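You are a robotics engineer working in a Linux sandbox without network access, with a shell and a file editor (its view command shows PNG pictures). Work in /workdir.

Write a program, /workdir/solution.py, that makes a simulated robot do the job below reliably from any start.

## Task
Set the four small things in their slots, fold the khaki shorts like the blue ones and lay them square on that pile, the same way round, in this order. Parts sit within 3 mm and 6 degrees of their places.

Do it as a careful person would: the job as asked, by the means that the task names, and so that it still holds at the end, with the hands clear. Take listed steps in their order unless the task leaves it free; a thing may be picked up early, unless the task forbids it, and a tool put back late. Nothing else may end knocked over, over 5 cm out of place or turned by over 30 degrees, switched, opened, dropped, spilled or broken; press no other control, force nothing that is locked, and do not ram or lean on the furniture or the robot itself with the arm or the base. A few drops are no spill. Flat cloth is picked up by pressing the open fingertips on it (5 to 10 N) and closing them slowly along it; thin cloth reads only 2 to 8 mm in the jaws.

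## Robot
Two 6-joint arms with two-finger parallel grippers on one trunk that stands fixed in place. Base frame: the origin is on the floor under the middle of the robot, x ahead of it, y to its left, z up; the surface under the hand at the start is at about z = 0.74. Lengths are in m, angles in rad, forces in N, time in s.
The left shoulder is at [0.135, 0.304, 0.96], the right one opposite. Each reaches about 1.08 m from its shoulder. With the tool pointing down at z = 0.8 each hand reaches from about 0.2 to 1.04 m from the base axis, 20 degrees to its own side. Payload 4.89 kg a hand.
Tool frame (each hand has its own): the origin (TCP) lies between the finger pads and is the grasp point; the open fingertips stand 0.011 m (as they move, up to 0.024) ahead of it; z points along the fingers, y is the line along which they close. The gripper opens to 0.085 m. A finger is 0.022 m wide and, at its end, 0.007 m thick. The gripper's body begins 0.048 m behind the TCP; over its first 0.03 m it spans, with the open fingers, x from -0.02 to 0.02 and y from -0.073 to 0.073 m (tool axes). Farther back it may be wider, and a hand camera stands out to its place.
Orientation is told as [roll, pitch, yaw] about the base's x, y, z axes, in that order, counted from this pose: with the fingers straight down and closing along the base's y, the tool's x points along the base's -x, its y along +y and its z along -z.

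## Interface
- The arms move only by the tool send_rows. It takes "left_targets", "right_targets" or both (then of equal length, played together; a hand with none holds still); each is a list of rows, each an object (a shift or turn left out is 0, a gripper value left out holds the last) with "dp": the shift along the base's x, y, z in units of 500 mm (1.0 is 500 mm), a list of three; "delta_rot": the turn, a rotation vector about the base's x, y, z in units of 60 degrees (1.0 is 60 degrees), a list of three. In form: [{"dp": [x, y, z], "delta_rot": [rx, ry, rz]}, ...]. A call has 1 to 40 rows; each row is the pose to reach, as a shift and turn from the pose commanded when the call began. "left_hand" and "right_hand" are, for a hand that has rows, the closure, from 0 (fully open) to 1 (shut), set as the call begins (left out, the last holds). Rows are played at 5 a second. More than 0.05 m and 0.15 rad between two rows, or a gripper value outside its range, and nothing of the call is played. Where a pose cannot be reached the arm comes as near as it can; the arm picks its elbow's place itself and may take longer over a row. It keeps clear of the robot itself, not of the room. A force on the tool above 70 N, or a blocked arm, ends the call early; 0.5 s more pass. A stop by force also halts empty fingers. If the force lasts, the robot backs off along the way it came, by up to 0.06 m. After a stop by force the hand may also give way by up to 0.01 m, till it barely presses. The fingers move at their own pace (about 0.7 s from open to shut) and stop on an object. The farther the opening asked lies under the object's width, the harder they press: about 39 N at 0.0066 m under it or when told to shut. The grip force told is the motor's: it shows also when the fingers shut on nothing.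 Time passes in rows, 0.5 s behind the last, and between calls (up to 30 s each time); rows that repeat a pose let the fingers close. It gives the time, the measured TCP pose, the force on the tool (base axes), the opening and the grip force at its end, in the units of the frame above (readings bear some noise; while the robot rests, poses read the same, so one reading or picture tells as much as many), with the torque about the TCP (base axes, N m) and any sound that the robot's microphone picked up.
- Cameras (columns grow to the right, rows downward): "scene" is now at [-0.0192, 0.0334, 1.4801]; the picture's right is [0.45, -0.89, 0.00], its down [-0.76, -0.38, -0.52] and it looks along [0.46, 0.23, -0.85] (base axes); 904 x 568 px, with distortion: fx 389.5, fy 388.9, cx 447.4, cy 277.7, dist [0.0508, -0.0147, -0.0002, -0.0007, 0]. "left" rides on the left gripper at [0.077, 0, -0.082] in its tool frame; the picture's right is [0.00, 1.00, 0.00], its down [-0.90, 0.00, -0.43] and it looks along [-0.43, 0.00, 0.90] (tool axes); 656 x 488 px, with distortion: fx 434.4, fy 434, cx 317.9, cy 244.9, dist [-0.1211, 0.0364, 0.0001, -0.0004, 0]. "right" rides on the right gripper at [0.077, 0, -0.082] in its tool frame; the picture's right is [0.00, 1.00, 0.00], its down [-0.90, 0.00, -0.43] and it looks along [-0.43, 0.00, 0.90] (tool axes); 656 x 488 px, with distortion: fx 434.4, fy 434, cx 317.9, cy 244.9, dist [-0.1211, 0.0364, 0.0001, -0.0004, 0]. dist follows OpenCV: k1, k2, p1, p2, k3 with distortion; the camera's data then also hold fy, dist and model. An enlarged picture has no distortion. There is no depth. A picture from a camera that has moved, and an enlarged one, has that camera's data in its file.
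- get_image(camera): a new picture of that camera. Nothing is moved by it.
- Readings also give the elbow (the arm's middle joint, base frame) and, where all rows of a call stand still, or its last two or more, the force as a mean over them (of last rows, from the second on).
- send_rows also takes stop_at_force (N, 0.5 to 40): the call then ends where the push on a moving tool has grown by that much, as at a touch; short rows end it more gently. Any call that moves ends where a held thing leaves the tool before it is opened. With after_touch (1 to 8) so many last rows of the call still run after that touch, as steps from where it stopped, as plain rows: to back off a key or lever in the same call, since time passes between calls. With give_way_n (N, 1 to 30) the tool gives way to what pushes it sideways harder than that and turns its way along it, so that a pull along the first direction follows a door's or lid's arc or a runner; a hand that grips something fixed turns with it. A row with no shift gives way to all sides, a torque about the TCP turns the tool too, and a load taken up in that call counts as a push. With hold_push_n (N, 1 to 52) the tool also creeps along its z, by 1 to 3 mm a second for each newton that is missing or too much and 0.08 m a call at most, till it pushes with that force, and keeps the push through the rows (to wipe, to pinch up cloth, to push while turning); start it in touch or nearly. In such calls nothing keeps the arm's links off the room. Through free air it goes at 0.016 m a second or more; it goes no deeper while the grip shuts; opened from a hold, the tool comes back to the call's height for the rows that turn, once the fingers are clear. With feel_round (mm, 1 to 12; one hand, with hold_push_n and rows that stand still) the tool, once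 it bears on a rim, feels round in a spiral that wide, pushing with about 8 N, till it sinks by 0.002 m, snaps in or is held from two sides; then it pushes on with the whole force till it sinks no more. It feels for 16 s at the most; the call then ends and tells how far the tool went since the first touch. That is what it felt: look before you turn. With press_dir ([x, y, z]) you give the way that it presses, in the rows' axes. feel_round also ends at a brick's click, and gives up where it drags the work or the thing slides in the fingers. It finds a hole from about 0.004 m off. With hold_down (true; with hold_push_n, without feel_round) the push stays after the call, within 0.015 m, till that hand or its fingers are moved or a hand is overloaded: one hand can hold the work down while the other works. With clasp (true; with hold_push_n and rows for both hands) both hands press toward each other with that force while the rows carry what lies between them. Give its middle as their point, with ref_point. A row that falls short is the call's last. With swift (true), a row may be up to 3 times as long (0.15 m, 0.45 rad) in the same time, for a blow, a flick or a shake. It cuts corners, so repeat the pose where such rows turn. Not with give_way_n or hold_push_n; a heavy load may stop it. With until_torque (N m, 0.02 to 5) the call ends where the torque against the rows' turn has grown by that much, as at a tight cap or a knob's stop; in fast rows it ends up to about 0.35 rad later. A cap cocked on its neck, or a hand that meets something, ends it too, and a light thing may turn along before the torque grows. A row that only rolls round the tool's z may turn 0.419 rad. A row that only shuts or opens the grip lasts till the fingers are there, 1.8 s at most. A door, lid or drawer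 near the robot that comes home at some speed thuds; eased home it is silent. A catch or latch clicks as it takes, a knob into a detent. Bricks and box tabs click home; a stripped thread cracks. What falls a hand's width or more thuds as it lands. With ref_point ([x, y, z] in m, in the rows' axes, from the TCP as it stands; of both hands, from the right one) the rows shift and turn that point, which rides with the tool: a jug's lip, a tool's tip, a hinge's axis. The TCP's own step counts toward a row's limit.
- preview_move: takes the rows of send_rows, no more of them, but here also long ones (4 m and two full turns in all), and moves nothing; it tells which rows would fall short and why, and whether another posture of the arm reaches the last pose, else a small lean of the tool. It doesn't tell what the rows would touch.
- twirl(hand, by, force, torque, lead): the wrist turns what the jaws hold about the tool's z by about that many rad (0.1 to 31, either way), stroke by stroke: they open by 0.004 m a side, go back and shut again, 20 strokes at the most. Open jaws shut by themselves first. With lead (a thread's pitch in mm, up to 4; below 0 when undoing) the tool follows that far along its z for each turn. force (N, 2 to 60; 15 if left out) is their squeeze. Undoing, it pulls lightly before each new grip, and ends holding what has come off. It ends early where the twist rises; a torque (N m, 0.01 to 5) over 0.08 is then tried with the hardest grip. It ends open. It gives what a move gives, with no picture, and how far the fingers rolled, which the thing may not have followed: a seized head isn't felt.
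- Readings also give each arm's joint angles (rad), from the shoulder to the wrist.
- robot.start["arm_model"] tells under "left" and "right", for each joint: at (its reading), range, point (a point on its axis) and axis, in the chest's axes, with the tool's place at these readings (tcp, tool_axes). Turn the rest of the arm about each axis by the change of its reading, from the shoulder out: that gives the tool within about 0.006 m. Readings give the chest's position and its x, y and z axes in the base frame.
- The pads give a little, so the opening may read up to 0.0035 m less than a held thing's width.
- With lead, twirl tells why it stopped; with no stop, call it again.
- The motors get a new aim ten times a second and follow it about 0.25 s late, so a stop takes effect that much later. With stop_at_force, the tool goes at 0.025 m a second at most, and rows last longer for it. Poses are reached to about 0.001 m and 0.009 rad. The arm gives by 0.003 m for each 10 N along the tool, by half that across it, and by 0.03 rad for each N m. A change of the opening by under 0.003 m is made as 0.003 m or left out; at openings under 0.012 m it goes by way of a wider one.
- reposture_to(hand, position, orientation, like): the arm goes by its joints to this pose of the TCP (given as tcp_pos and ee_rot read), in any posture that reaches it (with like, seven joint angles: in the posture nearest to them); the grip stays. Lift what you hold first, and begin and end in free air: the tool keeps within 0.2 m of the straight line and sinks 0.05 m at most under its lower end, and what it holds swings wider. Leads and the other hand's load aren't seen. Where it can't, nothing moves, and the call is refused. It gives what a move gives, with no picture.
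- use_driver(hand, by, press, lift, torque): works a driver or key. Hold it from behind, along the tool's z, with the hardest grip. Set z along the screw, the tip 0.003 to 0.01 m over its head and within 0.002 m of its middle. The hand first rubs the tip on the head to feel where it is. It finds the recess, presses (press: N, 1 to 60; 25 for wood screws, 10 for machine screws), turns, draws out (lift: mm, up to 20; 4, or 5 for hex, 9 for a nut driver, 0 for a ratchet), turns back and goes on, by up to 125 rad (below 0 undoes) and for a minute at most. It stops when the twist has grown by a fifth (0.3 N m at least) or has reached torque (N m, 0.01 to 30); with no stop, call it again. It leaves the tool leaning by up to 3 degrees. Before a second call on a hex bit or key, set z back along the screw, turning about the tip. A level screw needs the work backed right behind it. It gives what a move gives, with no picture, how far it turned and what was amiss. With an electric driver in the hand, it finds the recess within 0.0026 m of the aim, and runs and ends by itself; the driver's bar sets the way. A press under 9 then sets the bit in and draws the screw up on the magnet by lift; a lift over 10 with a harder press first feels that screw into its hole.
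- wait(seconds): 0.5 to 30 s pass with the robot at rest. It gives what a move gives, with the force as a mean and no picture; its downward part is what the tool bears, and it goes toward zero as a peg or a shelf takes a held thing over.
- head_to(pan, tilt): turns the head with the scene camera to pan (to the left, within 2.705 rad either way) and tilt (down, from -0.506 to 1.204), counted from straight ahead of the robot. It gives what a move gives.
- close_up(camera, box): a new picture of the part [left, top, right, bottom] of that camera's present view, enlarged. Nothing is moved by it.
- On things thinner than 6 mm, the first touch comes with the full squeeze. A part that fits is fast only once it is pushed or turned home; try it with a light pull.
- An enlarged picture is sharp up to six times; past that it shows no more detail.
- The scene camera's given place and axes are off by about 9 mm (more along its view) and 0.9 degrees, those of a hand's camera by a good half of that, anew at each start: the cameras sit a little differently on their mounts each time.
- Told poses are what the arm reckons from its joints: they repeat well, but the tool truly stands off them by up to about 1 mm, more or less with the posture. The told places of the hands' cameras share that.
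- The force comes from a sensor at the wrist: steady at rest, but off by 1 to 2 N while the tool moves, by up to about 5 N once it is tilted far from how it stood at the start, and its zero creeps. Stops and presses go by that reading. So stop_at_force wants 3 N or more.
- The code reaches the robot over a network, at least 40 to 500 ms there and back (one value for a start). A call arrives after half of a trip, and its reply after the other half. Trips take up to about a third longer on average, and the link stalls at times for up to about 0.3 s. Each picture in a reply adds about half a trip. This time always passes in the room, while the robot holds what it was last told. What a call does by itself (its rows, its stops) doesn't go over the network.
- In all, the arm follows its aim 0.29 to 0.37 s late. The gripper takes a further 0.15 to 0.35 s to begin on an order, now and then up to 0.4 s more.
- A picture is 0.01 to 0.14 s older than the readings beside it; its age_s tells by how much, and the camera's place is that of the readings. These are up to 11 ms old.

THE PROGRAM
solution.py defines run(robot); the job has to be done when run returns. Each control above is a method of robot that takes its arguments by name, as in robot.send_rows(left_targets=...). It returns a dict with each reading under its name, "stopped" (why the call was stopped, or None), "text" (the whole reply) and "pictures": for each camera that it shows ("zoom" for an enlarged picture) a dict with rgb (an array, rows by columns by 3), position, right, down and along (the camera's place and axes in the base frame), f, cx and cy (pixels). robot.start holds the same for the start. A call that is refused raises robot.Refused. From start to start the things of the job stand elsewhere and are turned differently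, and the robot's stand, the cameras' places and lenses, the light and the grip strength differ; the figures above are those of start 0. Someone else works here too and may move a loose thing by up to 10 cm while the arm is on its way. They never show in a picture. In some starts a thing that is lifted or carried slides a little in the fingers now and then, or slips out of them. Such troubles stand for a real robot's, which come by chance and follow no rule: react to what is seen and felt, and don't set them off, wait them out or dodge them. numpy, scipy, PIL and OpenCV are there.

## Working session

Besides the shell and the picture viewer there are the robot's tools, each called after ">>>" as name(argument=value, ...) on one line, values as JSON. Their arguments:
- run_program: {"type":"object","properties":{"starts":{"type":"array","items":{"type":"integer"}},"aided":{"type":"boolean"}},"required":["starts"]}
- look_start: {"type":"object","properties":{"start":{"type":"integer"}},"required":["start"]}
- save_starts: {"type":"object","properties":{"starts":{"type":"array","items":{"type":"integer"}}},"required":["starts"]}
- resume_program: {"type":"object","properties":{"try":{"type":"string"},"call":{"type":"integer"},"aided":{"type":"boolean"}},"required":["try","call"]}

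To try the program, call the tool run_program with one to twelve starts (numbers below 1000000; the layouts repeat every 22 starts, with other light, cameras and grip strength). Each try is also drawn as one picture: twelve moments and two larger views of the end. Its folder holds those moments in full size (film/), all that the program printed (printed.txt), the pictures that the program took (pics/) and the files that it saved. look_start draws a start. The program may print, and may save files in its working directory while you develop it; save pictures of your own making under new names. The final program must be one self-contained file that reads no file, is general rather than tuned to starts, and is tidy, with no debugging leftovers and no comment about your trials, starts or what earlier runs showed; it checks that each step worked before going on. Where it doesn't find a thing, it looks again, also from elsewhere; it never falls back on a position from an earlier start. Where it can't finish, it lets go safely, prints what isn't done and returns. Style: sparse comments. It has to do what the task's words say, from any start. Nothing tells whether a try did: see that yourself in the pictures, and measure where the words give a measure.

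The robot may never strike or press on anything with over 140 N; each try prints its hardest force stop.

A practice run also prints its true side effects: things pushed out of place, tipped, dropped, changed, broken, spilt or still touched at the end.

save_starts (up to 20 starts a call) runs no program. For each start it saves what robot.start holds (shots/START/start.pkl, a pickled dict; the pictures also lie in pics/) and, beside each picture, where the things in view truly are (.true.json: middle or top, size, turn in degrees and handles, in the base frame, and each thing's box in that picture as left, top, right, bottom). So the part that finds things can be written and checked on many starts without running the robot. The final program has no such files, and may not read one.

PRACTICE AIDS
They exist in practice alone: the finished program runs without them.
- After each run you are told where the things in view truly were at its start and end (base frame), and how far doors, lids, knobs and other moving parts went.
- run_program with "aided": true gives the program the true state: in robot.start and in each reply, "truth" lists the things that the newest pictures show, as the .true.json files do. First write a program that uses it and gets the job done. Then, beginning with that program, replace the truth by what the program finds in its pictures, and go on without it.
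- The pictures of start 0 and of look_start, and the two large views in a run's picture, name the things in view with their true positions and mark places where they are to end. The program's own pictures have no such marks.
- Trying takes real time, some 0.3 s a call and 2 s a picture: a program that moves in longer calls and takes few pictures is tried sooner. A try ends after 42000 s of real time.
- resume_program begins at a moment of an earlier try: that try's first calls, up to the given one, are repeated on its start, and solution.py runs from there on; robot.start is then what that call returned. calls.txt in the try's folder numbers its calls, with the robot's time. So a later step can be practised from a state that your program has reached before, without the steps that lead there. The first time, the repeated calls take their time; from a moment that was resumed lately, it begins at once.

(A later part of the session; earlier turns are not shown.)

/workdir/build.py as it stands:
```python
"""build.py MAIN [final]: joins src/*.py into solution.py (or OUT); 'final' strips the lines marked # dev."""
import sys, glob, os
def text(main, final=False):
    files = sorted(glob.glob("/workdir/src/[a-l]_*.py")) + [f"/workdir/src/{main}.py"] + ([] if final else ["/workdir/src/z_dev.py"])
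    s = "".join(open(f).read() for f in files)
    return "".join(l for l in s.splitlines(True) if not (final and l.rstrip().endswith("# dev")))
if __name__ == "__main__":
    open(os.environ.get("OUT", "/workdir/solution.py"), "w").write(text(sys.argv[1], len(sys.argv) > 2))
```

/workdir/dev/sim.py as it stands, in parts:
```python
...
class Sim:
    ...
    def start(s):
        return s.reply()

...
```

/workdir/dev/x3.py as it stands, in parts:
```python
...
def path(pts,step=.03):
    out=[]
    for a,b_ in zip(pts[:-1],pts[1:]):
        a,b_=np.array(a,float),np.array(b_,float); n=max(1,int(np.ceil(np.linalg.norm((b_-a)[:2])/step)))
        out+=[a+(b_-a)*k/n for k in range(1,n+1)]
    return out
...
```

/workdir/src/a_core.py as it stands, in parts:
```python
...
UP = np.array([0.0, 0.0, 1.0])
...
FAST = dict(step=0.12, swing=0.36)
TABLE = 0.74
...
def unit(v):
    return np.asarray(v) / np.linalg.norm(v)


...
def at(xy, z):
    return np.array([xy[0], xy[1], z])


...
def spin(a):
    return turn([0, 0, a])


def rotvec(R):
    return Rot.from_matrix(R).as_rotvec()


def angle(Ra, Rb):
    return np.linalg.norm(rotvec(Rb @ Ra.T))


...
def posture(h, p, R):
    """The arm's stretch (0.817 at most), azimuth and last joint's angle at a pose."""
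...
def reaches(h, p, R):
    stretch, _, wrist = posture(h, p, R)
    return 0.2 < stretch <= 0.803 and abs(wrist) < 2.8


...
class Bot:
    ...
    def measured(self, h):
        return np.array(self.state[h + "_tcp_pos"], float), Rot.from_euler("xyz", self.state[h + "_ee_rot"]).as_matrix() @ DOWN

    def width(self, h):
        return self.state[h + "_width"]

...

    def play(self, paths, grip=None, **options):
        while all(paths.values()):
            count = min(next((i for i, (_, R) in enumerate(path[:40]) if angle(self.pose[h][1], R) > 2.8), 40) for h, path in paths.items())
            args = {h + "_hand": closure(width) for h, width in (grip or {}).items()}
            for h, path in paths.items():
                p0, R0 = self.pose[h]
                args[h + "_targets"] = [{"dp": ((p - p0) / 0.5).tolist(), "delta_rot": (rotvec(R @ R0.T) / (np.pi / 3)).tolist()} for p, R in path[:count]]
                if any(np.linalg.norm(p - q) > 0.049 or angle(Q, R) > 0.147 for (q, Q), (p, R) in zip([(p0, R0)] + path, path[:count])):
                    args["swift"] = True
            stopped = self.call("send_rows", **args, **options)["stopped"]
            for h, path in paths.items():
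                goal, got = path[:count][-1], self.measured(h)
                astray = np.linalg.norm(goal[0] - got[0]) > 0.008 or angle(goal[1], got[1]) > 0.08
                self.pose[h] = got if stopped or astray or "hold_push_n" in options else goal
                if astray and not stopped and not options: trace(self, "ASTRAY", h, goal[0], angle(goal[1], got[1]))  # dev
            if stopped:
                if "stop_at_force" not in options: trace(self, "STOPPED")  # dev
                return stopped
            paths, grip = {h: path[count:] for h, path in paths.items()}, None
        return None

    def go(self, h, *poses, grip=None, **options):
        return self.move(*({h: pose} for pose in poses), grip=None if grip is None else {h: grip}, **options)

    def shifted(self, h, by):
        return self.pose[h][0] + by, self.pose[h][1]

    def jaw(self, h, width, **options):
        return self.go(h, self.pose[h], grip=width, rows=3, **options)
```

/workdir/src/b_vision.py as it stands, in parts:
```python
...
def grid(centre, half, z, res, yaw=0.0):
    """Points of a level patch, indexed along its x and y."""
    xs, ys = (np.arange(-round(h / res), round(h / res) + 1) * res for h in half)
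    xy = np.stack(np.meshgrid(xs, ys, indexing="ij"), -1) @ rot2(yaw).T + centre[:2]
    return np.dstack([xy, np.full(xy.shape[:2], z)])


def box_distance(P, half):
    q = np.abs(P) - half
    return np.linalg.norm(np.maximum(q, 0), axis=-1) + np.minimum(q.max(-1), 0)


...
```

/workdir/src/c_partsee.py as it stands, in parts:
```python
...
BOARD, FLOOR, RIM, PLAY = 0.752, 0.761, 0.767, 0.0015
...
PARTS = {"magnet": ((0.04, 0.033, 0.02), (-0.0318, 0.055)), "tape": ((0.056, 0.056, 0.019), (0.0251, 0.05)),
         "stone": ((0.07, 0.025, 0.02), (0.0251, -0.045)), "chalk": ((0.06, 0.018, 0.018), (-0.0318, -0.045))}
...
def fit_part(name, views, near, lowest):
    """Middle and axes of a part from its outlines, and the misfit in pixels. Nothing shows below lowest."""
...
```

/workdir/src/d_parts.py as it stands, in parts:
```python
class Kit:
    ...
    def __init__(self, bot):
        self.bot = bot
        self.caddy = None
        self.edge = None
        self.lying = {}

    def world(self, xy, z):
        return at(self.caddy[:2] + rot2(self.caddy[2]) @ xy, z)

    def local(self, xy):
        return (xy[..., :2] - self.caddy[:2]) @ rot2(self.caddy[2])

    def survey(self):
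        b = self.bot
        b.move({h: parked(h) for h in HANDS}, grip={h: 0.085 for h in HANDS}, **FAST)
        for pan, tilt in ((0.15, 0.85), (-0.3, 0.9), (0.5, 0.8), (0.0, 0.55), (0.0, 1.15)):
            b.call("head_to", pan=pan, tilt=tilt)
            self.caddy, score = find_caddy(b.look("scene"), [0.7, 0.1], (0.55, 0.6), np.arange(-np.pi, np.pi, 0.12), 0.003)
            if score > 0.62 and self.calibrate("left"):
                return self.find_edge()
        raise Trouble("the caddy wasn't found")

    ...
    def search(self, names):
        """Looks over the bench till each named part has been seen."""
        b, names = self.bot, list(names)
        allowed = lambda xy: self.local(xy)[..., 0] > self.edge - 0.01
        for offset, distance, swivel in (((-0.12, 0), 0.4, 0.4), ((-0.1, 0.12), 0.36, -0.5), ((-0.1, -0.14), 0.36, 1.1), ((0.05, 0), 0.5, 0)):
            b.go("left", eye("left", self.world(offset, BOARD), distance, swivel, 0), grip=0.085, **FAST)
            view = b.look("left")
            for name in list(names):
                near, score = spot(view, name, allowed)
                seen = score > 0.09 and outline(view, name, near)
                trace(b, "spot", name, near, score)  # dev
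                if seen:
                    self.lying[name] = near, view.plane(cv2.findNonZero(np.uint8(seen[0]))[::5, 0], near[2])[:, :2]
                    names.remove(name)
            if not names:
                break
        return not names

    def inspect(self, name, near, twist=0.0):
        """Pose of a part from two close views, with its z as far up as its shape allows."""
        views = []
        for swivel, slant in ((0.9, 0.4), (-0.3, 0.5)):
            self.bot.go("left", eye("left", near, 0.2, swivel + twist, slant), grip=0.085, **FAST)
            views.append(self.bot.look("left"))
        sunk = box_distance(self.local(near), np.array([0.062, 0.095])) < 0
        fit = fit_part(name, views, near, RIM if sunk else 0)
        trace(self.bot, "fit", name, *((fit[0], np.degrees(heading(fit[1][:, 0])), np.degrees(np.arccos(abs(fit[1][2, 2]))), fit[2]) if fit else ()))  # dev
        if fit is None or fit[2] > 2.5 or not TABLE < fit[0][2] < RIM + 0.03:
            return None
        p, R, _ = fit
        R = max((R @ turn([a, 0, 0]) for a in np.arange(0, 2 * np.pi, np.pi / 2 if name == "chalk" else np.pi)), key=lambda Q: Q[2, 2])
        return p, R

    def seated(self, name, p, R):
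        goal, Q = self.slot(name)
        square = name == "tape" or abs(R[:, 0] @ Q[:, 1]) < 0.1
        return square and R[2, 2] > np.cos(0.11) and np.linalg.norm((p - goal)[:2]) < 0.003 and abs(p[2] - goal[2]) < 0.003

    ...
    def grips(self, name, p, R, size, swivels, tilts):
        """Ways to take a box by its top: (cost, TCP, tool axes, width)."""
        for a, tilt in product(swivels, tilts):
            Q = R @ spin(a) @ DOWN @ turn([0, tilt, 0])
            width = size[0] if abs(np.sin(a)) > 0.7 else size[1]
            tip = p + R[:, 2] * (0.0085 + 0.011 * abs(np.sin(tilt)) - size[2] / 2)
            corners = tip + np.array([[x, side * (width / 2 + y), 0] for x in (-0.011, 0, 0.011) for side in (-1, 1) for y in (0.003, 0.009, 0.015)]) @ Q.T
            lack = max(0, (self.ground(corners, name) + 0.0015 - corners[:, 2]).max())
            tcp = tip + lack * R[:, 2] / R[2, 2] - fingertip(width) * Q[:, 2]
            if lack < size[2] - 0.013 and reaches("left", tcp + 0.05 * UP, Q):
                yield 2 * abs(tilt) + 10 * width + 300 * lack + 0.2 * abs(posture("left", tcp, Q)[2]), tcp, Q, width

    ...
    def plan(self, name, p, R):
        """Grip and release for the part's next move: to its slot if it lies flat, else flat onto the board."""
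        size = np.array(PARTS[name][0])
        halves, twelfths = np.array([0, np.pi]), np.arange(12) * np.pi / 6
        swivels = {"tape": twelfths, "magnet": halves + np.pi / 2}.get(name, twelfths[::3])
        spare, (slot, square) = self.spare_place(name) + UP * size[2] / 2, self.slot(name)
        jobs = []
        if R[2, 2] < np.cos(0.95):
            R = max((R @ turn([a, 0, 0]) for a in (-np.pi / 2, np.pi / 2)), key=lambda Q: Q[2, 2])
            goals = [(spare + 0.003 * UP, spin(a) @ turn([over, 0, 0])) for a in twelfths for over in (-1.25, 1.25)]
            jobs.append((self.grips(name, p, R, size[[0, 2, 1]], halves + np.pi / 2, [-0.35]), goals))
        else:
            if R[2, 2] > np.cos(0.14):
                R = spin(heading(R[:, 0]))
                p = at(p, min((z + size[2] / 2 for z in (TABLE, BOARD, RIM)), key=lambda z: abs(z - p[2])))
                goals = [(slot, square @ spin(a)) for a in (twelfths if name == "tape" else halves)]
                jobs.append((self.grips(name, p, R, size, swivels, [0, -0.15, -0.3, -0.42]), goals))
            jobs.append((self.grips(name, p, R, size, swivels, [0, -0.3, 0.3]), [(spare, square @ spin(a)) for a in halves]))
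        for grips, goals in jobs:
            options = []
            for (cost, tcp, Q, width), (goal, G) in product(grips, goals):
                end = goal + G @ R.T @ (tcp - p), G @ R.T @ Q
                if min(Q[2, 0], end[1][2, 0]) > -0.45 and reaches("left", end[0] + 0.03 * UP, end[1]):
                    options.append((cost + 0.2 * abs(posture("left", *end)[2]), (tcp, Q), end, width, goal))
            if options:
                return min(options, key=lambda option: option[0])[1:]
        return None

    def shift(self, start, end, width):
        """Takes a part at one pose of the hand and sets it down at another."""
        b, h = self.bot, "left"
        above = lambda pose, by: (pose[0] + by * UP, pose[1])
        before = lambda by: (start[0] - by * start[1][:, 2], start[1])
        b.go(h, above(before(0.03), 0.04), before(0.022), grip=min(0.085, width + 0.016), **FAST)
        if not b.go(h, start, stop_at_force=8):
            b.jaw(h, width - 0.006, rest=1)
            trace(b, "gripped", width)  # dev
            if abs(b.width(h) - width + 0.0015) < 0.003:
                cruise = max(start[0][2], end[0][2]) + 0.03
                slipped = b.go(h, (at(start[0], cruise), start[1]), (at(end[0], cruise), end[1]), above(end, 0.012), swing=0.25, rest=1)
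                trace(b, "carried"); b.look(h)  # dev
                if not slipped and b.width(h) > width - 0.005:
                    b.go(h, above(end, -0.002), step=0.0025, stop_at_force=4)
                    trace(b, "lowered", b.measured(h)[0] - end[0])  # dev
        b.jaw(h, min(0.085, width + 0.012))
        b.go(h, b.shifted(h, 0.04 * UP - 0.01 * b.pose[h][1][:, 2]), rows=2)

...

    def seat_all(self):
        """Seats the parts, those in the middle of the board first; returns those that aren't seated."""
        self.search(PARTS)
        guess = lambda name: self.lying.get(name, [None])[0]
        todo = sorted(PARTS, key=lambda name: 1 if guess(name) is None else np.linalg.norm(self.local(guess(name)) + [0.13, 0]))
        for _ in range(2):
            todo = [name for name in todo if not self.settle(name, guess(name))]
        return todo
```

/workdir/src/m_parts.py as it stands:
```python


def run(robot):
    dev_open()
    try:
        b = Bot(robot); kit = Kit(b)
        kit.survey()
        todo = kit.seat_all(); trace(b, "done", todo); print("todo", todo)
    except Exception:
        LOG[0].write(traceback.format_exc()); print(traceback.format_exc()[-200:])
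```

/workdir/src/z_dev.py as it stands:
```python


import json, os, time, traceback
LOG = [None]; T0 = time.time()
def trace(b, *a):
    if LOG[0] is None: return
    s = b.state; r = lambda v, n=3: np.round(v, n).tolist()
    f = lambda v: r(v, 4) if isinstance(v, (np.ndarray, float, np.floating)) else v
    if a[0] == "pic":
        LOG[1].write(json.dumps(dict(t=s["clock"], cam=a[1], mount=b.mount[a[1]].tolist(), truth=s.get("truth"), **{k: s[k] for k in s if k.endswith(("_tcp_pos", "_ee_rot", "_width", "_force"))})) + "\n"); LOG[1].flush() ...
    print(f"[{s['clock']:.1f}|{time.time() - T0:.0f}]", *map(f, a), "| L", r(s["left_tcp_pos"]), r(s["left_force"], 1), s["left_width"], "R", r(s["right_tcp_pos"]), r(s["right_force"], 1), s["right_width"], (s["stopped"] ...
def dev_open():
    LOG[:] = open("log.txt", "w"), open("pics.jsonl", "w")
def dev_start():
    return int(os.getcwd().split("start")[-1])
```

```bash
cd /workdir; python3 - <<'EOF'
import re
s = open("src/a_core.py").read()
s = s.replace('''    def play(self, paths, grip=None, **options):''', '''    def row(self, h, p, R):
        p0, R0 = self.pose[h]
        return {"dp": ((p - p0) / 0.5).tolist(), "delta_rot": (rotvec(R @ R0.T) / (np.pi / 3)).tolist()}

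    def clear(self, h, p, R):
        """Whether the arm gets to a pose without meeting the robot itself."""
        row = self.row(h, p, R @ spin(posture(h, p, R)[2]))
        return "would meet" not in self.robot.preview_move(**{h + "_targets": [row]})["text"]

    def play(self, paths, grip=None, **options):''')
s = s.replace('''                p0, R0 = self.pose[h]
                args[h + "_targets"] = [{"dp": ((p - p0) / 0.5).tolist(), "delta_rot": (rotvec(R @ R0.T) / (np.pi / 3)).tolist()} for p, R in path[:count]]
                if any(np.linalg.norm(p - q) > 0.049 or angle(Q, R) > 0.147 for (q, Q), (p, R) in zip([(p0, R0)] + path, path[:count])):''',
'''                args[h + "_targets"] = [self.row(h, *pose) for pose in path[:count]]
                if any(np.linalg.norm(p - q) > 0.049 or angle(Q, R) > 0.147 for (q, Q), (p, R) in zip([self.pose[h]] + path, path[:count])):''')
open("src/a_core.py", "w").write(s)

s = open("src/d_parts.py").read()
s = s.replace('''        self.lying = {}

    def world''', '''        self.lying = {}
        self.failed = []

    def world''')
s = s.replace('''        return square and R[2, 2] > np.cos(0.11) and np.linalg.norm((p - goal)[:2]) < 0.003 and abs(p[2] - goal[2]) < 0.003''',
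'''        return square and R[2, 2] > np.cos(0.11) and np.linalg.norm((p - goal)[:2]) < 0.003 and -0.0065 < p[2] - goal[2] < 0.001''')
s = s.replace('''            if lack < size[2] - 0.013 and reaches("left", tcp + 0.05 * UP, Q):
                yield 2 * abs(tilt) + 10 * width + 300 * lack + 0.2 * abs(posture("left", tcp, Q)[2]), tcp, Q, width''',
'''            tried = sum(np.linalg.norm(tcp - q) < 0.01 and angle(Q, R_) < 0.14 for q, R_ in self.failed)
            if lack < size[2] - 0.013 and reaches("left", tcp + 0.05 * UP, Q):
                yield 2 * abs(tilt) + 10 * width + 300 * lack + 0.2 * abs(posture("left", tcp, Q)[2]) + tried, tcp, Q, width''')
s = s.replace('''                p = at(p, min((z + size[2] / 2 for z in (TABLE, BOARD, RIM)), key=lambda z: abs(z - p[2])))''',
'''                levels = (FLOOR, RIM - 0.002) if self.in_caddy(p) else (TABLE, BOARD)
                p = at(p, min((z + size[2] / 2 for z in levels), key=lambda z: abs(z - p[2])))''')
s = s.replace('''swivels, [0, -0.3, 0.3]), [(spare''', '''swivels, [0, -0.3, 0.3, -0.55, 0.55]), [(spare''')
s = s.replace('''            if options:
                return min(options, key=lambda option: option[0])[1:]
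        return None''', '''            for _, start, end, width, goal in sorted(options, key=lambda option: option[0])[:30]:
                if self.bot.clear("left", *start) and self.bot.clear("left", *end):
                    return start, end, width, goal
        return None''')
s = s.replace('''        sunk = box_distance(self.local(near), np.array([0.062, 0.095])) < 0
        fit = fit_part(name, views, near, RIM if sunk else 0)''', '''        fit = fit_part(name, views, near, RIM if self.in_caddy(near) else 0)''')
s = s.replace('''    def survey(self):''', '''    def in_caddy(self, p):
        return box_distance(self.local(p), np.array([0.062, 0.095])) < 0

    def survey(self):''')
old = s[s.index("    def shift(self"):s.index("    def seat_all")]
new = '''    def lower(self, p, R):
        """Sets the held part down. Where it bears on a slot's rim, it is tried a little to each side."""
        b, h = self.bot, "left"
        for i, (along, across) in enumerate(((0, 0), (1.4, 0), (-1.4, 0), (0, 1.2), (0, -1.2), (2.6, 0), (-2.6, 0), (0, 0))):
            q = p + 0.001 * (along * unit(at(R[:, 0], 0)) + across * R[:, 1])
            if i:
                b.go(h, b.shifted(h, 0.003 * UP), (q + 0.01 * UP, R))
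            b.go(h, (q - 0.002 * UP, R), step=0.0025, stop_at_force=4)
            trace(b, "lowered", b.measured(h)[0] - p)  # dev
            if not self.in_caddy(p) or b.measured(h)[0][2] - p[2] < 0.0035:
                return True
        return False

    def shift(self, start, end, width):
        """Takes a part at one pose of the hand and sets it down at another. Returns whether it went all the way down."""
        b, h, down = self.bot, "left", False
        above = lambda pose, by: (pose[0] + by * UP, pose[1])
        before = lambda by: (start[0] - by * start[1][:, 2], start[1])
        b.go(h, above(before(0.03), 0.04), before(0.022), grip=min(0.085, width + 0.016), **FAST)
        if not b.go(h, start, stop_at_force=8):
            b.jaw(h, width - 0.006, rest=1)
            trace(b, "gripped", width)  # dev
            if abs(b.width(h) - width + 0.0015) < 0.003:
                cruise = max(start[0][2], end[0][2]) + 0.03
                slipped = b.go(h, (at(start[0], cruise), start[1]), (at(end[0], cruise), end[1]), above(end, 0.012), swing=0.25, rest=1)
                down = not slipped and b.width(h) > width - 0.005 and self.lower(*end)
        if not down:
            self.failed.append(start)
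        b.jaw(h, min(0.085, width + 0.012))
        b.go(h, b.shifted(h, 0.04 * UP - 0.01 * b.pose[h][1][:, 2]), rows=2)
        return down

    def settle(self, name, near):
        down = True
        for attempt in range(10):
            pose = None if near is None else self.inspect(name, near, (0, 0.5, -0.5)[attempt // 2 % 3])
            if pose is None:
                self.lying.pop(name, None)
                self.search([name] + [other for other in PARTS if other not in self.done])
                near = self.lying.get(name, [None])[0]
                continue
            self.lying[name] = pose[0], (pose[0] + grid([0, 0], np.array(PARTS[name][0][:2]) / 2, 0, 0.004).reshape(-1, 3) @ pose[1].T)[:, :2]
            if self.seated(name, *pose) and (down or attempt > 5):
                self.done.add(name)
                return
            plan = self.plan(name, *pose)
            trace(self.bot, "plan", name, *((plan[0][0], plan[1][0], plan[2], plan[0][1][:, 2], plan[1][1][:, 2]) if plan else ()))  # dev
            near, down = pose[0] + 0.005 * UP, True
            if plan:
                down = self.shift(*plan[:3])
                near = plan[3] + 0.005 * UP

'''
s = s.replace(old, new)
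s = s.replace("        self.failed = []\n", "        self.failed = []\n        self.done = set()\n")
s = s.replace("self.search([name] + [other for other in PARTS if other not in self.done])", "self.search(set(PARTS) - self.done)")
old = s[s.index("    def seat_all"):]
new = '''    def seat_all(self):
        """Seats the parts, those in the middle of the board first."""
        guess = lambda name: self.lying.get(name, [None])[0]
        for _ in range(2):
            todo = [name for name in PARTS if name not in self.done]
            if todo:
                self.search(todo)
            for name in sorted(todo, key=lambda name: 1 if guess(name) is None else np.linalg.norm(self.local(guess(name)) + [0.13, 0])):
                self.settle(name, guess(name))
'''
s = s.replace(old, new)
s = s.replace("b, names = self.bot, list(names)", "b, names = self.bot, sorted(names)")
open("src/d_parts.py", "w").write(s)
s = open("src/m_parts.py").read()
s = s.replace('todo = kit.seat_all(); trace(b, "done", todo); print("todo", todo)', 'kit.seat_all(); trace(b, "done", kit.done); print("done", len(kit.done))')
open("src/m_parts.py", "w").write(s)
EOF
python3 build.py m_parts && python3 -c "import solution"
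```

```text
(no output)
```

>>> run_program(starts=[22,45,47,49,51,54,55,56,57,63,64,65], aided=true)

```text
start 22: the program ran to its end; ended at 123 s after 98 calls; force stops 0; side effects: none; picture: runs/014_start22/film.png
truly, at the start (base frame, m): sorting magnet middle [0.279, -0.094, 0.757], turned -13.0 degrees; yellow chalk middle [0.361, 0.138, 0.761], turned 65.0 degrees; insulating tape middle [0.283, -0.015, 0.761], turned -90.0 degrees; rubbing stone middle [0.353, -0.047, 0.762], turned 94.0 degrees; khaki work shorts middle [0.359, 0.504, 0.775], its own corners (two of the hem, then the upper outer ends) [[0.407, 0.49, 0.741], [0.4, 0.611, 0.741], [0.291, 0.62, 0.744], [0.267, 0.472, 0.743]], the middle of its top edge [0.338, 0.576, 0.741], 17% lying open; slotted caddy middle [0.473, 0.03, 0.759], turned -90.0 degrees; small board middle [0.395, 0.03, 0.746], turned -90.0 degrees
truly, at the end (base frame, m): sorting magnet middle [0.441, 0.085, 0.77], turned 90.0 degrees; yellow chalk middle [0.442, -0.016, 0.769], turned -90.0 degrees; insulating tape middle [0.499, 0.079, 0.769], turned -82.0 degrees; rubbing stone middle [0.499, -0.015, 0.77], turned 90.0 degrees; khaki work shorts middle [0.359, 0.504, 0.775], its own corners (two of the hem, then the upper outer ends) [[0.407, 0.49, 0.741], [0.4, 0.611, 0.741], [0.291, 0.62, 0.744], [0.267, 0.472, 0.743]], the middle of its top edge [0.338, 0.576, 0.741], 17% lying open; slotted caddy middle [0.473, 0.03, 0.759], turned -90.0 degrees; small board middle [0.395, 0.03, 0.746], turned -90.0 degrees
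done 4

start 45: the program ran to its end; ended at 112 s after 82 calls; force stops 0; side effects: none; picture: runs/014_start45/film.png
truly, at the start (base frame, m): sorting magnet middle [0.459, -0.03, 0.762], turned -78.0 degrees; yellow chalk middle [0.512, 0.16, 0.749], turned -175.0 degrees; insulating tape middle [0.387, -0.066, 0.761], turned 30.0 degrees; rubbing stone middle [0.396, 0.067, 0.762], turned 42.0 degrees; khaki work shorts middle [0.459, 0.504, 0.775], its own corners (two of the hem, then the upper outer ends) [[0.507, 0.49, 0.741], [0.5, 0.611, 0.741], [0.391, 0.62, 0.744], [0.367, 0.472, 0.743]], the middle of its top edge [0.438, 0.576, 0.741], 17% lying open; slotted caddy middle [0.573, 0.03, 0.759], turned -90.0 degrees; small board middle [0.495, 0.03, 0.746], turned -90.0 degrees
truly, at the end (base frame, m): sorting magnet middle [0.54, 0.085, 0.77], turned -90.0 degrees; yellow chalk middle [0.541, -0.015, 0.769], turned -90.0 degrees; insulating tape middle [0.598, 0.08, 0.769], turned 48.0 degrees; rubbing stone middle [0.598, -0.015, 0.77], turned -90.0 degrees; khaki work shorts middle [0.459, 0.504, 0.775], its own corners (two of the hem, then the upper outer ends) [[0.507, 0.49, 0.741], [0.5, 0.611, 0.741], [0.391, 0.62, 0.744], [0.367, 0.472, 0.743]], the middle of its top edge [0.438, 0.576, 0.741], 17% lying open; slotted caddy middle [0.573, 0.03, 0.759], turned -90.0 degrees; small board middle [0.495, 0.03, 0.746], turned -90.0 degrees
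done 4

start 47: the program ran to its end; ended at 117 s after 82 calls; force stops 0; side effects: none; picture: runs/014_start47/film.png
truly, at the start (base frame, m): sorting magnet middle [0.41, 0.152, 0.762], turned 125.0 degrees; yellow chalk middle [0.422, 0.277, 0.761], turned 52.0 degrees; insulating tape middle [0.325, 0.076, 0.761], turned -66.0 degrees; rubbing stone middle [0.322, 0.254, 0.762], turned 99.0 degrees; khaki work shorts middle [0.409, 0.654, 0.775], its own corners (two of the hem, then the upper outer ends) [[0.457, 0.64, 0.741], [0.45, 0.761, 0.741], [0.341, 0.77, 0.744], [0.317, 0.622, 0.743]], the middle of its top edge [0.388, 0.726, 0.741], 17% lying open; small board middle [0.445, 0.18, 0.746], turned -90.0 degrees; slotted caddy middle [0.523, 0.18, 0.759], turned -90.0 degrees
truly, at the end (base frame, m): sorting magnet middle [0.492, 0.234, 0.77], turned 90.0 degrees; yellow chalk middle [0.491, 0.134, 0.769], turned -90.0 degrees; insulating tape middle [0.548, 0.23, 0.769], turned -41.0 degrees; rubbing stone middle [0.549, 0.134, 0.77], turned 90.0 degrees; khaki work shorts middle [0.409, 0.654, 0.775], its own corners (two of the hem, then the upper outer ends) [[0.457, 0.64, 0.741], [0.45, 0.761, 0.741], [0.341, 0.77, 0.744], [0.317, 0.622, 0.743]], the middle of its top edge [0.388, 0.726, 0.741], 17% lying open; slotted caddy middle [0.523, 0.18, 0.759], turned -90.0 degrees; small board middle [0.445, 0.18, 0.746], turned -90.0 degrees
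done 4

start 49: the program ran to its end; ended at 301 s after 215 calls; force stops 0; side effects: none; picture: runs/014_start49/film.png
truly, at the start (base frame, m): sorting magnet middle [0.626, -0.039, 0.757], turned 54.0 degrees; yellow chalk middle [0.726, 0.145, 0.761], turned -99.0 degrees; insulating tape middle [0.633, 0.035, 0.761], turned -90.0 degrees; rubbing stone middle [0.611, 0.13, 0.762], turned -24.0 degrees; khaki work shorts middle [0.709, 0.554, 0.775], its own corners (two of the hem, then the upper outer ends) [[0.757, 0.54, 0.741], [0.75, 0.661, 0.741], [0.641, 0.67, 0.744], [0.617, 0.522, 0.743]], the middle of its top edge [0.688, 0.626, 0.741], 17% lying open; small board middle [0.745, 0.08, 0.746], turned -90.0 degrees; slotted caddy middle [0.823, 0.08, 0.759], turned -90.0 degrees
truly, at the end (base frame, m): sorting magnet middle [0.792, 0.133, 0.77], turned 90.0 degrees; yellow chalk middle [0.792, 0.031, 0.769], turned -90.0 degrees; insulating tape middle [0.849, 0.127, 0.769], turned -59.0 degrees; rubbing stone middle [0.849, 0.032, 0.77], turned -90.0 degrees; khaki work shorts middle [0.709, 0.554, 0.775], its own corners (two of the hem, then the upper outer ends) [[0.757, 0.54, 0.741], [0.75, 0.661, 0.741], [0.641, 0.67, 0.744], [0.617, 0.522, 0.743]], the middle of its top edge [0.688, 0.626, 0.741], 17% lying open; slotted caddy middle [0.823, 0.077, 0.759], turned -90.0 degrees; small board middle [0.745, 0.08, 0.746], turned -90.0 degrees
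done 4

start 51: the program ran to its end; ended at 206 s after 196 calls; force stops 0; side effects: none; picture: runs/014_start51/film.png
truly, at the start (base frame, m): sorting magnet middle [0.326, 0.054, 0.762], turned 12.0 degrees; yellow chalk middle [0.428, 0.104, 0.761], turned -73.0 degrees; insulating tape middle [0.322, -0.014, 0.761], turned -107.0 degrees; rubbing stone middle [0.309, 0.162, 0.762], turned -3.0 degrees; khaki work shorts middle [0.409, 0.554, 0.775], its own corners (two of the hem, then the upper outer ends) [[0.457, 0.54, 0.741], [0.449, 0.661, 0.741], [0.341, 0.671, 0.744], [0.317, 0.522, 0.743]], the middle of its top edge [0.387, 0.626, 0.741], 17% lying open; slotted caddy middle [0.523, 0.08, 0.759], turned -90.0 degrees; small board middle [0.445, 0.08, 0.746], turned -90.0 degrees
truly, at the end (base frame, m): sorting magnet middle [0.49, 0.134, 0.77], turned 89.0 degrees; yellow chalk middle [0.491, 0.035, 0.769], turned -90.0 degrees; insulating tape middle [0.549, 0.13, 0.769], turned -89.0 degrees; rubbing stone middle [0.549, 0.035, 0.77], turned -90.0 degrees; khaki work shorts middle [0.409, 0.554, 0.775], its own corners (two of the hem, then the upper outer ends) [[0.457, 0.54, 0.741], [0.449, 0.661, 0.741], [0.341, 0.671, 0.744], [0.317, 0.522, 0.743]], the middle of its top edge [0.387, 0.626, 0.741], 17% lying open; slotted caddy middle [0.523, 0.08, 0.759], turned -90.0 degrees; small board middle [0.445, 0.08, 0.746], turned -90.0 degrees
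done 4

start 54: the program ran to its end; ended at 114 s after 95 calls; force stops 0; side effects: none; picture: runs/014_start54/film.png
truly, at the start (base frame, m): sorting magnet middle [0.467, 0.021, 0.762], turned -177.0 degrees; yellow chalk middle [0.459, 0.18, 0.761], turned -98.0 degrees; insulating tape middle [0.427, 0.093, 0.761], turned -18.0 degrees; rubbing stone middle [0.364, 0.267, 0.752], turned -180.0 degrees; khaki work shorts middle [0.459, 0.604, 0.775], its own corners (two of the hem, then the upper outer ends) [[0.507, 0.59, 0.741], [0.5, 0.711, 0.741], [0.391, 0.72, 0.744], [0.367, 0.572, 0.743]], the middle of its top edge [0.438, 0.676, 0.741], 17% lying open; small board middle [0.495, 0.13, 0.746], turned -90.0 degrees; slotted caddy middle [0.573, 0.13, 0.759], turned -90.0 degrees
truly, at the end (base frame, m): sorting magnet middle [0.541, 0.185, 0.77], turned -90.0 degrees; yellow chalk middle [0.541, 0.085, 0.769], turned -90.0 degrees; insulating tape middle [0.599, 0.18, 0.769], turned 20.0 degrees; rubbing stone middle [0.599, 0.086, 0.77], turned 90.0 degrees; khaki work shorts middle [0.459, 0.604, 0.775], its own corners (two of the hem, then the upper outer ends) [[0.507, 0.59, 0.741], [0.5, 0.711, 0.741], [0.391, 0.72, 0.744], [0.367, 0.572, 0.743]], the middle of its top edge [0.438, 0.676, 0.741], 17% lying open; slotted caddy middle [0.573, 0.13, 0.759], turned -90.0 degrees; small board middle [0.495, 0.13, 0.746], turned -90.0 degrees
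done 4

start 55: the program ran to its end; ended at 113 s after 95 calls; force stops 0; side effects: none; picture: runs/014_start55/film.png
truly, at the start (base frame, m): sorting magnet middle [0.341, -0.044, 0.757], turned 94.0 degrees; yellow chalk middle [0.409, 0.13, 0.761], turned -98.0 degrees; insulating tape middle [0.315, 0.182, 0.761], turned -6.0 degrees; rubbing stone middle [0.314, 0.11, 0.762], turned 6.0 degrees; khaki work shorts middle [0.411, 0.596, 0.775], its own corners (two of the hem, then the upper outer ends) [[0.363, 0.61, 0.741], [0.37, 0.489, 0.741], [0.479, 0.48, 0.744], [0.503, 0.628, 0.743]], the middle of its top edge [0.432, 0.524, 0.741], 17% lying open; slotted caddy middle [0.523, 0.08, 0.759], turned -90.0 degrees; small board middle [0.445, 0.08, 0.746], turned -90.0 degrees
truly, at the end (base frame, m): sorting magnet middle [0.491, 0.136, 0.77], turned 90.0 degrees; yellow chalk middle [0.492, 0.035, 0.769], turned -90.0 degrees; insulating tape middle [0.548, 0.131, 0.769], turned -24.0 degrees; rubbing stone middle [0.548, 0.035, 0.77], turned -90.0 degrees; khaki work shorts middle [0.411, 0.596, 0.775], its own corners (two of the hem, then the upper outer ends) [[0.363, 0.61, 0.741], [0.37, 0.489, 0.741], [0.479, 0.48, 0.744], [0.503, 0.628, 0.743]], the middle of its top edge [0.432, 0.524, 0.741], 17% lying open; slotted caddy middle [0.523, 0.08, 0.759], turned -90.0 degrees; small board middle [0.445, 0.08, 0.746], turned -90.0 degrees
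done 4

start 56: the program ran to its end; ended at 103 s after 84 calls; force stops 0; side effects: none; picture: runs/014_start56/film.png
truly, at the start (base frame, m): sorting magnet middle [0.796, -0.01, 0.762], turned -12.0 degrees; yellow chalk middle [0.826, 0.063, 0.761], turned 72.0 degrees; insulating tape middle [0.712, 0.004, 0.761], turned -136.0 degrees; rubbing stone middle [0.705, 0.133, 0.762], turned 132.0 degrees; khaki work shorts middle [0.782, -0.186, 0.775], its own corners (two of the hem, then the upper outer ends) [[0.768, -0.234, 0.741], [0.89, -0.226, 0.741], [0.898, -0.117, 0.744], [0.749, -0.094, 0.743]], the middle of its top edge [0.853, -0.164, 0.741], 17% lying open
truly, at the end (base frame, m): sorting magnet middle [0.891, 0.135, 0.77], turned 90.0 degrees; yellow chalk middle [0.891, 0.035, 0.769], turned 90.0 degrees; insulating tape middle [0.948, 0.131, 0.769], turned -105.0 degrees; rubbing stone middle [0.947, 0.035, 0.77], turned 90.0 degrees; khaki work shorts middle [0.782, -0.186, 0.775], its own corners (two of the hem, then the upper outer ends) [[0.768, -0.234, 0.741], [0.89, -0.226, 0.741], [0.898, -0.117, 0.744], [0.749, -0.094, 0.743]], the middle of its top edge [0.853, -0.164, 0.741], 17% lying open; slotted caddy middle [0.923, 0.08, 0.759], turned -90.0 degrees; small board middle [0.845, 0.08, 0.746], turned -90.0 degrees
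done 4

start 57: the program ran to its end; ended at 111 s after 97 calls; force stops 0; side effects: none; picture: runs/014_start57/film.png
truly, at the start (base frame, m): sorting magnet middle [0.369, 0.015, 0.761], turned 46.0 degrees; yellow chalk middle [0.359, 0.18, 0.761], turned -98.0 degrees; insulating tape middle [0.283, 0.085, 0.761], turned -90.0 degrees; rubbing stone middle [0.251, 0.173, 0.762], turned -125.0 degrees; khaki work shorts middle [0.359, 0.604, 0.775], its own corners (two of the hem, then the upper outer ends) [[0.407, 0.59, 0.741], [0.4, 0.711, 0.741], [0.291, 0.72, 0.744], [0.267, 0.572, 0.743]], the middle of its top edge [0.338, 0.676, 0.741], 17% lying open; slotted caddy middle [0.473, 0.13, 0.759], turned -90.0 degrees; small board middle [0.395, 0.13, 0.746], turned -90.0 degrees
truly, at the end (base frame, m): sorting magnet middle [0.441, 0.185, 0.77], turned 90.0 degrees; yellow chalk middle [0.441, 0.085, 0.769], turned -90.0 degrees; insulating tape middle [0.498, 0.18, 0.769], turned -64.0 degrees; rubbing stone middle [0.497, 0.085, 0.77], turned 90.0 degrees; khaki work shorts middle [0.359, 0.604, 0.775], its own corners (two of the hem, then the upper outer ends) [[0.407, 0.59, 0.741], [0.4, 0.711, 0.741], [0.291, 0.72, 0.744], [0.267, 0.572, 0.743]], the middle of its top edge [0.338, 0.676, 0.741], 17% lying open; slotted caddy middle [0.473, 0.13, 0.759], turned -90.0 degrees; small board middle [0.395, 0.13, 0.746], turned -90.0 degrees
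done 4

start 63: the program ran to its end; ended at 256 s after 168 calls; force stops 0; side effects: none; picture: runs/014_start63/film.png
truly, at the start (base frame, m): sorting magnet middle [0.409, 0.02, 0.762], turned -78.0 degrees; yellow chalk middle [0.405, 0.184, 0.761], turned -21.0 degrees; insulating tape middle [0.359, 0.108, 0.761], turned 62.0 degrees; rubbing stone middle [0.315, 0.2, 0.76], turned 52.0 degrees; khaki work shorts middle [0.381, -0.189, 0.775], its own corners (two of the hem, then the upper outer ends) [[0.373, -0.238, 0.741], [0.493, -0.216, 0.741], [0.49, -0.108, 0.744], [0.34, -0.1, 0.743]], the middle of its top edge [0.451, -0.159, 0.741], 18% lying open; slotted caddy middle [0.523, 0.08, 0.759], turned -90.0 degrees; small board middle [0.445, 0.08, 0.746], turned -90.0 degrees
truly, at the end (base frame, m): sorting magnet middle [0.491, 0.135, 0.77], turned -89.0 degrees; yellow chalk middle [0.491, 0.034, 0.769], turned -90.0 degrees; insulating tape middle [0.549, 0.13, 0.769], turned 70.0 degrees; rubbing stone middle [0.547, 0.035, 0.77], turned -89.0 degrees; khaki work shorts middle [0.381, -0.189, 0.775], its own corners (two of the hem, then the upper outer ends) [[0.373, -0.238, 0.741], [0.493, -0.216, 0.741], [0.49, -0.108, 0.744], [0.34, -0.1, 0.743]], the middle of its top edge [0.451, -0.159, 0.741], 18% lying open; slotted caddy middle [0.523, 0.08, 0.759], turned -90.0 degrees; small board middle [0.445, 0.08, 0.746], turned -90.0 degrees
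done 4

start 64: the program ran to its end; ended at 125 s after 97 calls; force stops 0; side effects: none; picture: runs/014_start64/film.png
truly, at the start (base frame, m): sorting magnet middle [0.346, -0.059, 0.756], turned 15.0 degrees; yellow chalk middle [0.4, 0.179, 0.761], turned -121.0 degrees; insulating tape middle [0.385, 0.043, 0.761], turned -73.0 degrees; rubbing stone middle [0.309, 0.13, 0.762], turned -84.0 degrees; khaki work shorts middle [0.411, 0.596, 0.775], its own corners (two of the hem, then the upper outer ends) [[0.363, 0.61, 0.741], [0.37, 0.489, 0.741], [0.479, 0.48, 0.744], [0.503, 0.628, 0.743]], the middle of its top edge [0.432, 0.524, 0.741], 17% lying open; slotted caddy middle [0.523, 0.08, 0.759], turned -90.0 degrees; small board middle [0.445, 0.08, 0.746], turned -90.0 degrees
truly, at the end (base frame, m): sorting magnet middle [0.491, 0.134, 0.77], turned 90.0 degrees; yellow chalk middle [0.492, 0.035, 0.769], turned 90.0 degrees; insulating tape middle [0.549, 0.13, 0.769], turned -56.0 degrees; rubbing stone middle [0.55, 0.034, 0.77], turned -89.0 degrees; khaki work shorts middle [0.411, 0.596, 0.775], its own corners (two of the hem, then the upper outer ends) [[0.363, 0.61, 0.741], [0.37, 0.489, 0.741], [0.479, 0.48, 0.744], [0.503, 0.628, 0.743]], the middle of its top edge [0.432, 0.524, 0.741], 17% lying open; slotted caddy middle [0.523, 0.08, 0.759], turned -90.0 degrees; small board middle [0.445, 0.08, 0.746], turned -90.0 degrees
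done 4

start 65: the program ran to its end; ended at 146 s after 110 calls; force stops 0; side effects: none; picture: runs/014_start65/film.png
truly, at the start (base frame, m): sorting magnet middle [0.42, 0.18, 0.762], turned -127.0 degrees; yellow chalk middle [0.407, 0.301, 0.758], turned -43.0 degrees; insulating tape middle [0.368, 0.102, 0.761], turned -10.0 degrees; rubbing stone middle [0.324, 0.303, 0.758], turned -157.0 degrees; khaki work shorts middle [0.396, -0.078, 0.775], its own corners (two of the hem, then the upper outer ends) [[0.385, -0.127, 0.741], [0.506, -0.114, 0.741], [0.51, -0.005, 0.744], [0.361, 0.013, 0.743]], the middle of its top edge [0.468, -0.053, 0.741], 18% lying open; slotted caddy middle [0.523, 0.18, 0.759], turned -90.0 degrees; small board middle [0.445, 0.18, 0.746], turned -90.0 degrees
truly, at the end (base frame, m): sorting magnet middle [0.491, 0.235, 0.77], turned -90.0 degrees; yellow chalk middle [0.49, 0.135, 0.769], turned -90.0 degrees; insulating tape middle [0.548, 0.23, 0.769], turned 16.0 degrees; rubbing stone middle [0.547, 0.136, 0.77], turned 90.0 degrees; khaki work shorts middle [0.396, -0.078, 0.775], its own corners (two of the hem, then the upper outer ends) [[0.385, -0.127, 0.741], [0.506, -0.114, 0.741], [0.51, -0.005, 0.744], [0.361, 0.013, 0.743]], the middle of its top edge [0.468, -0.053, 0.741], 18% lying open; slotted caddy middle [0.523, 0.18, 0.759], turned -90.0 degrees; small board middle [0.445, 0.18, 0.746], turned -90.0 degrees
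done 4
```

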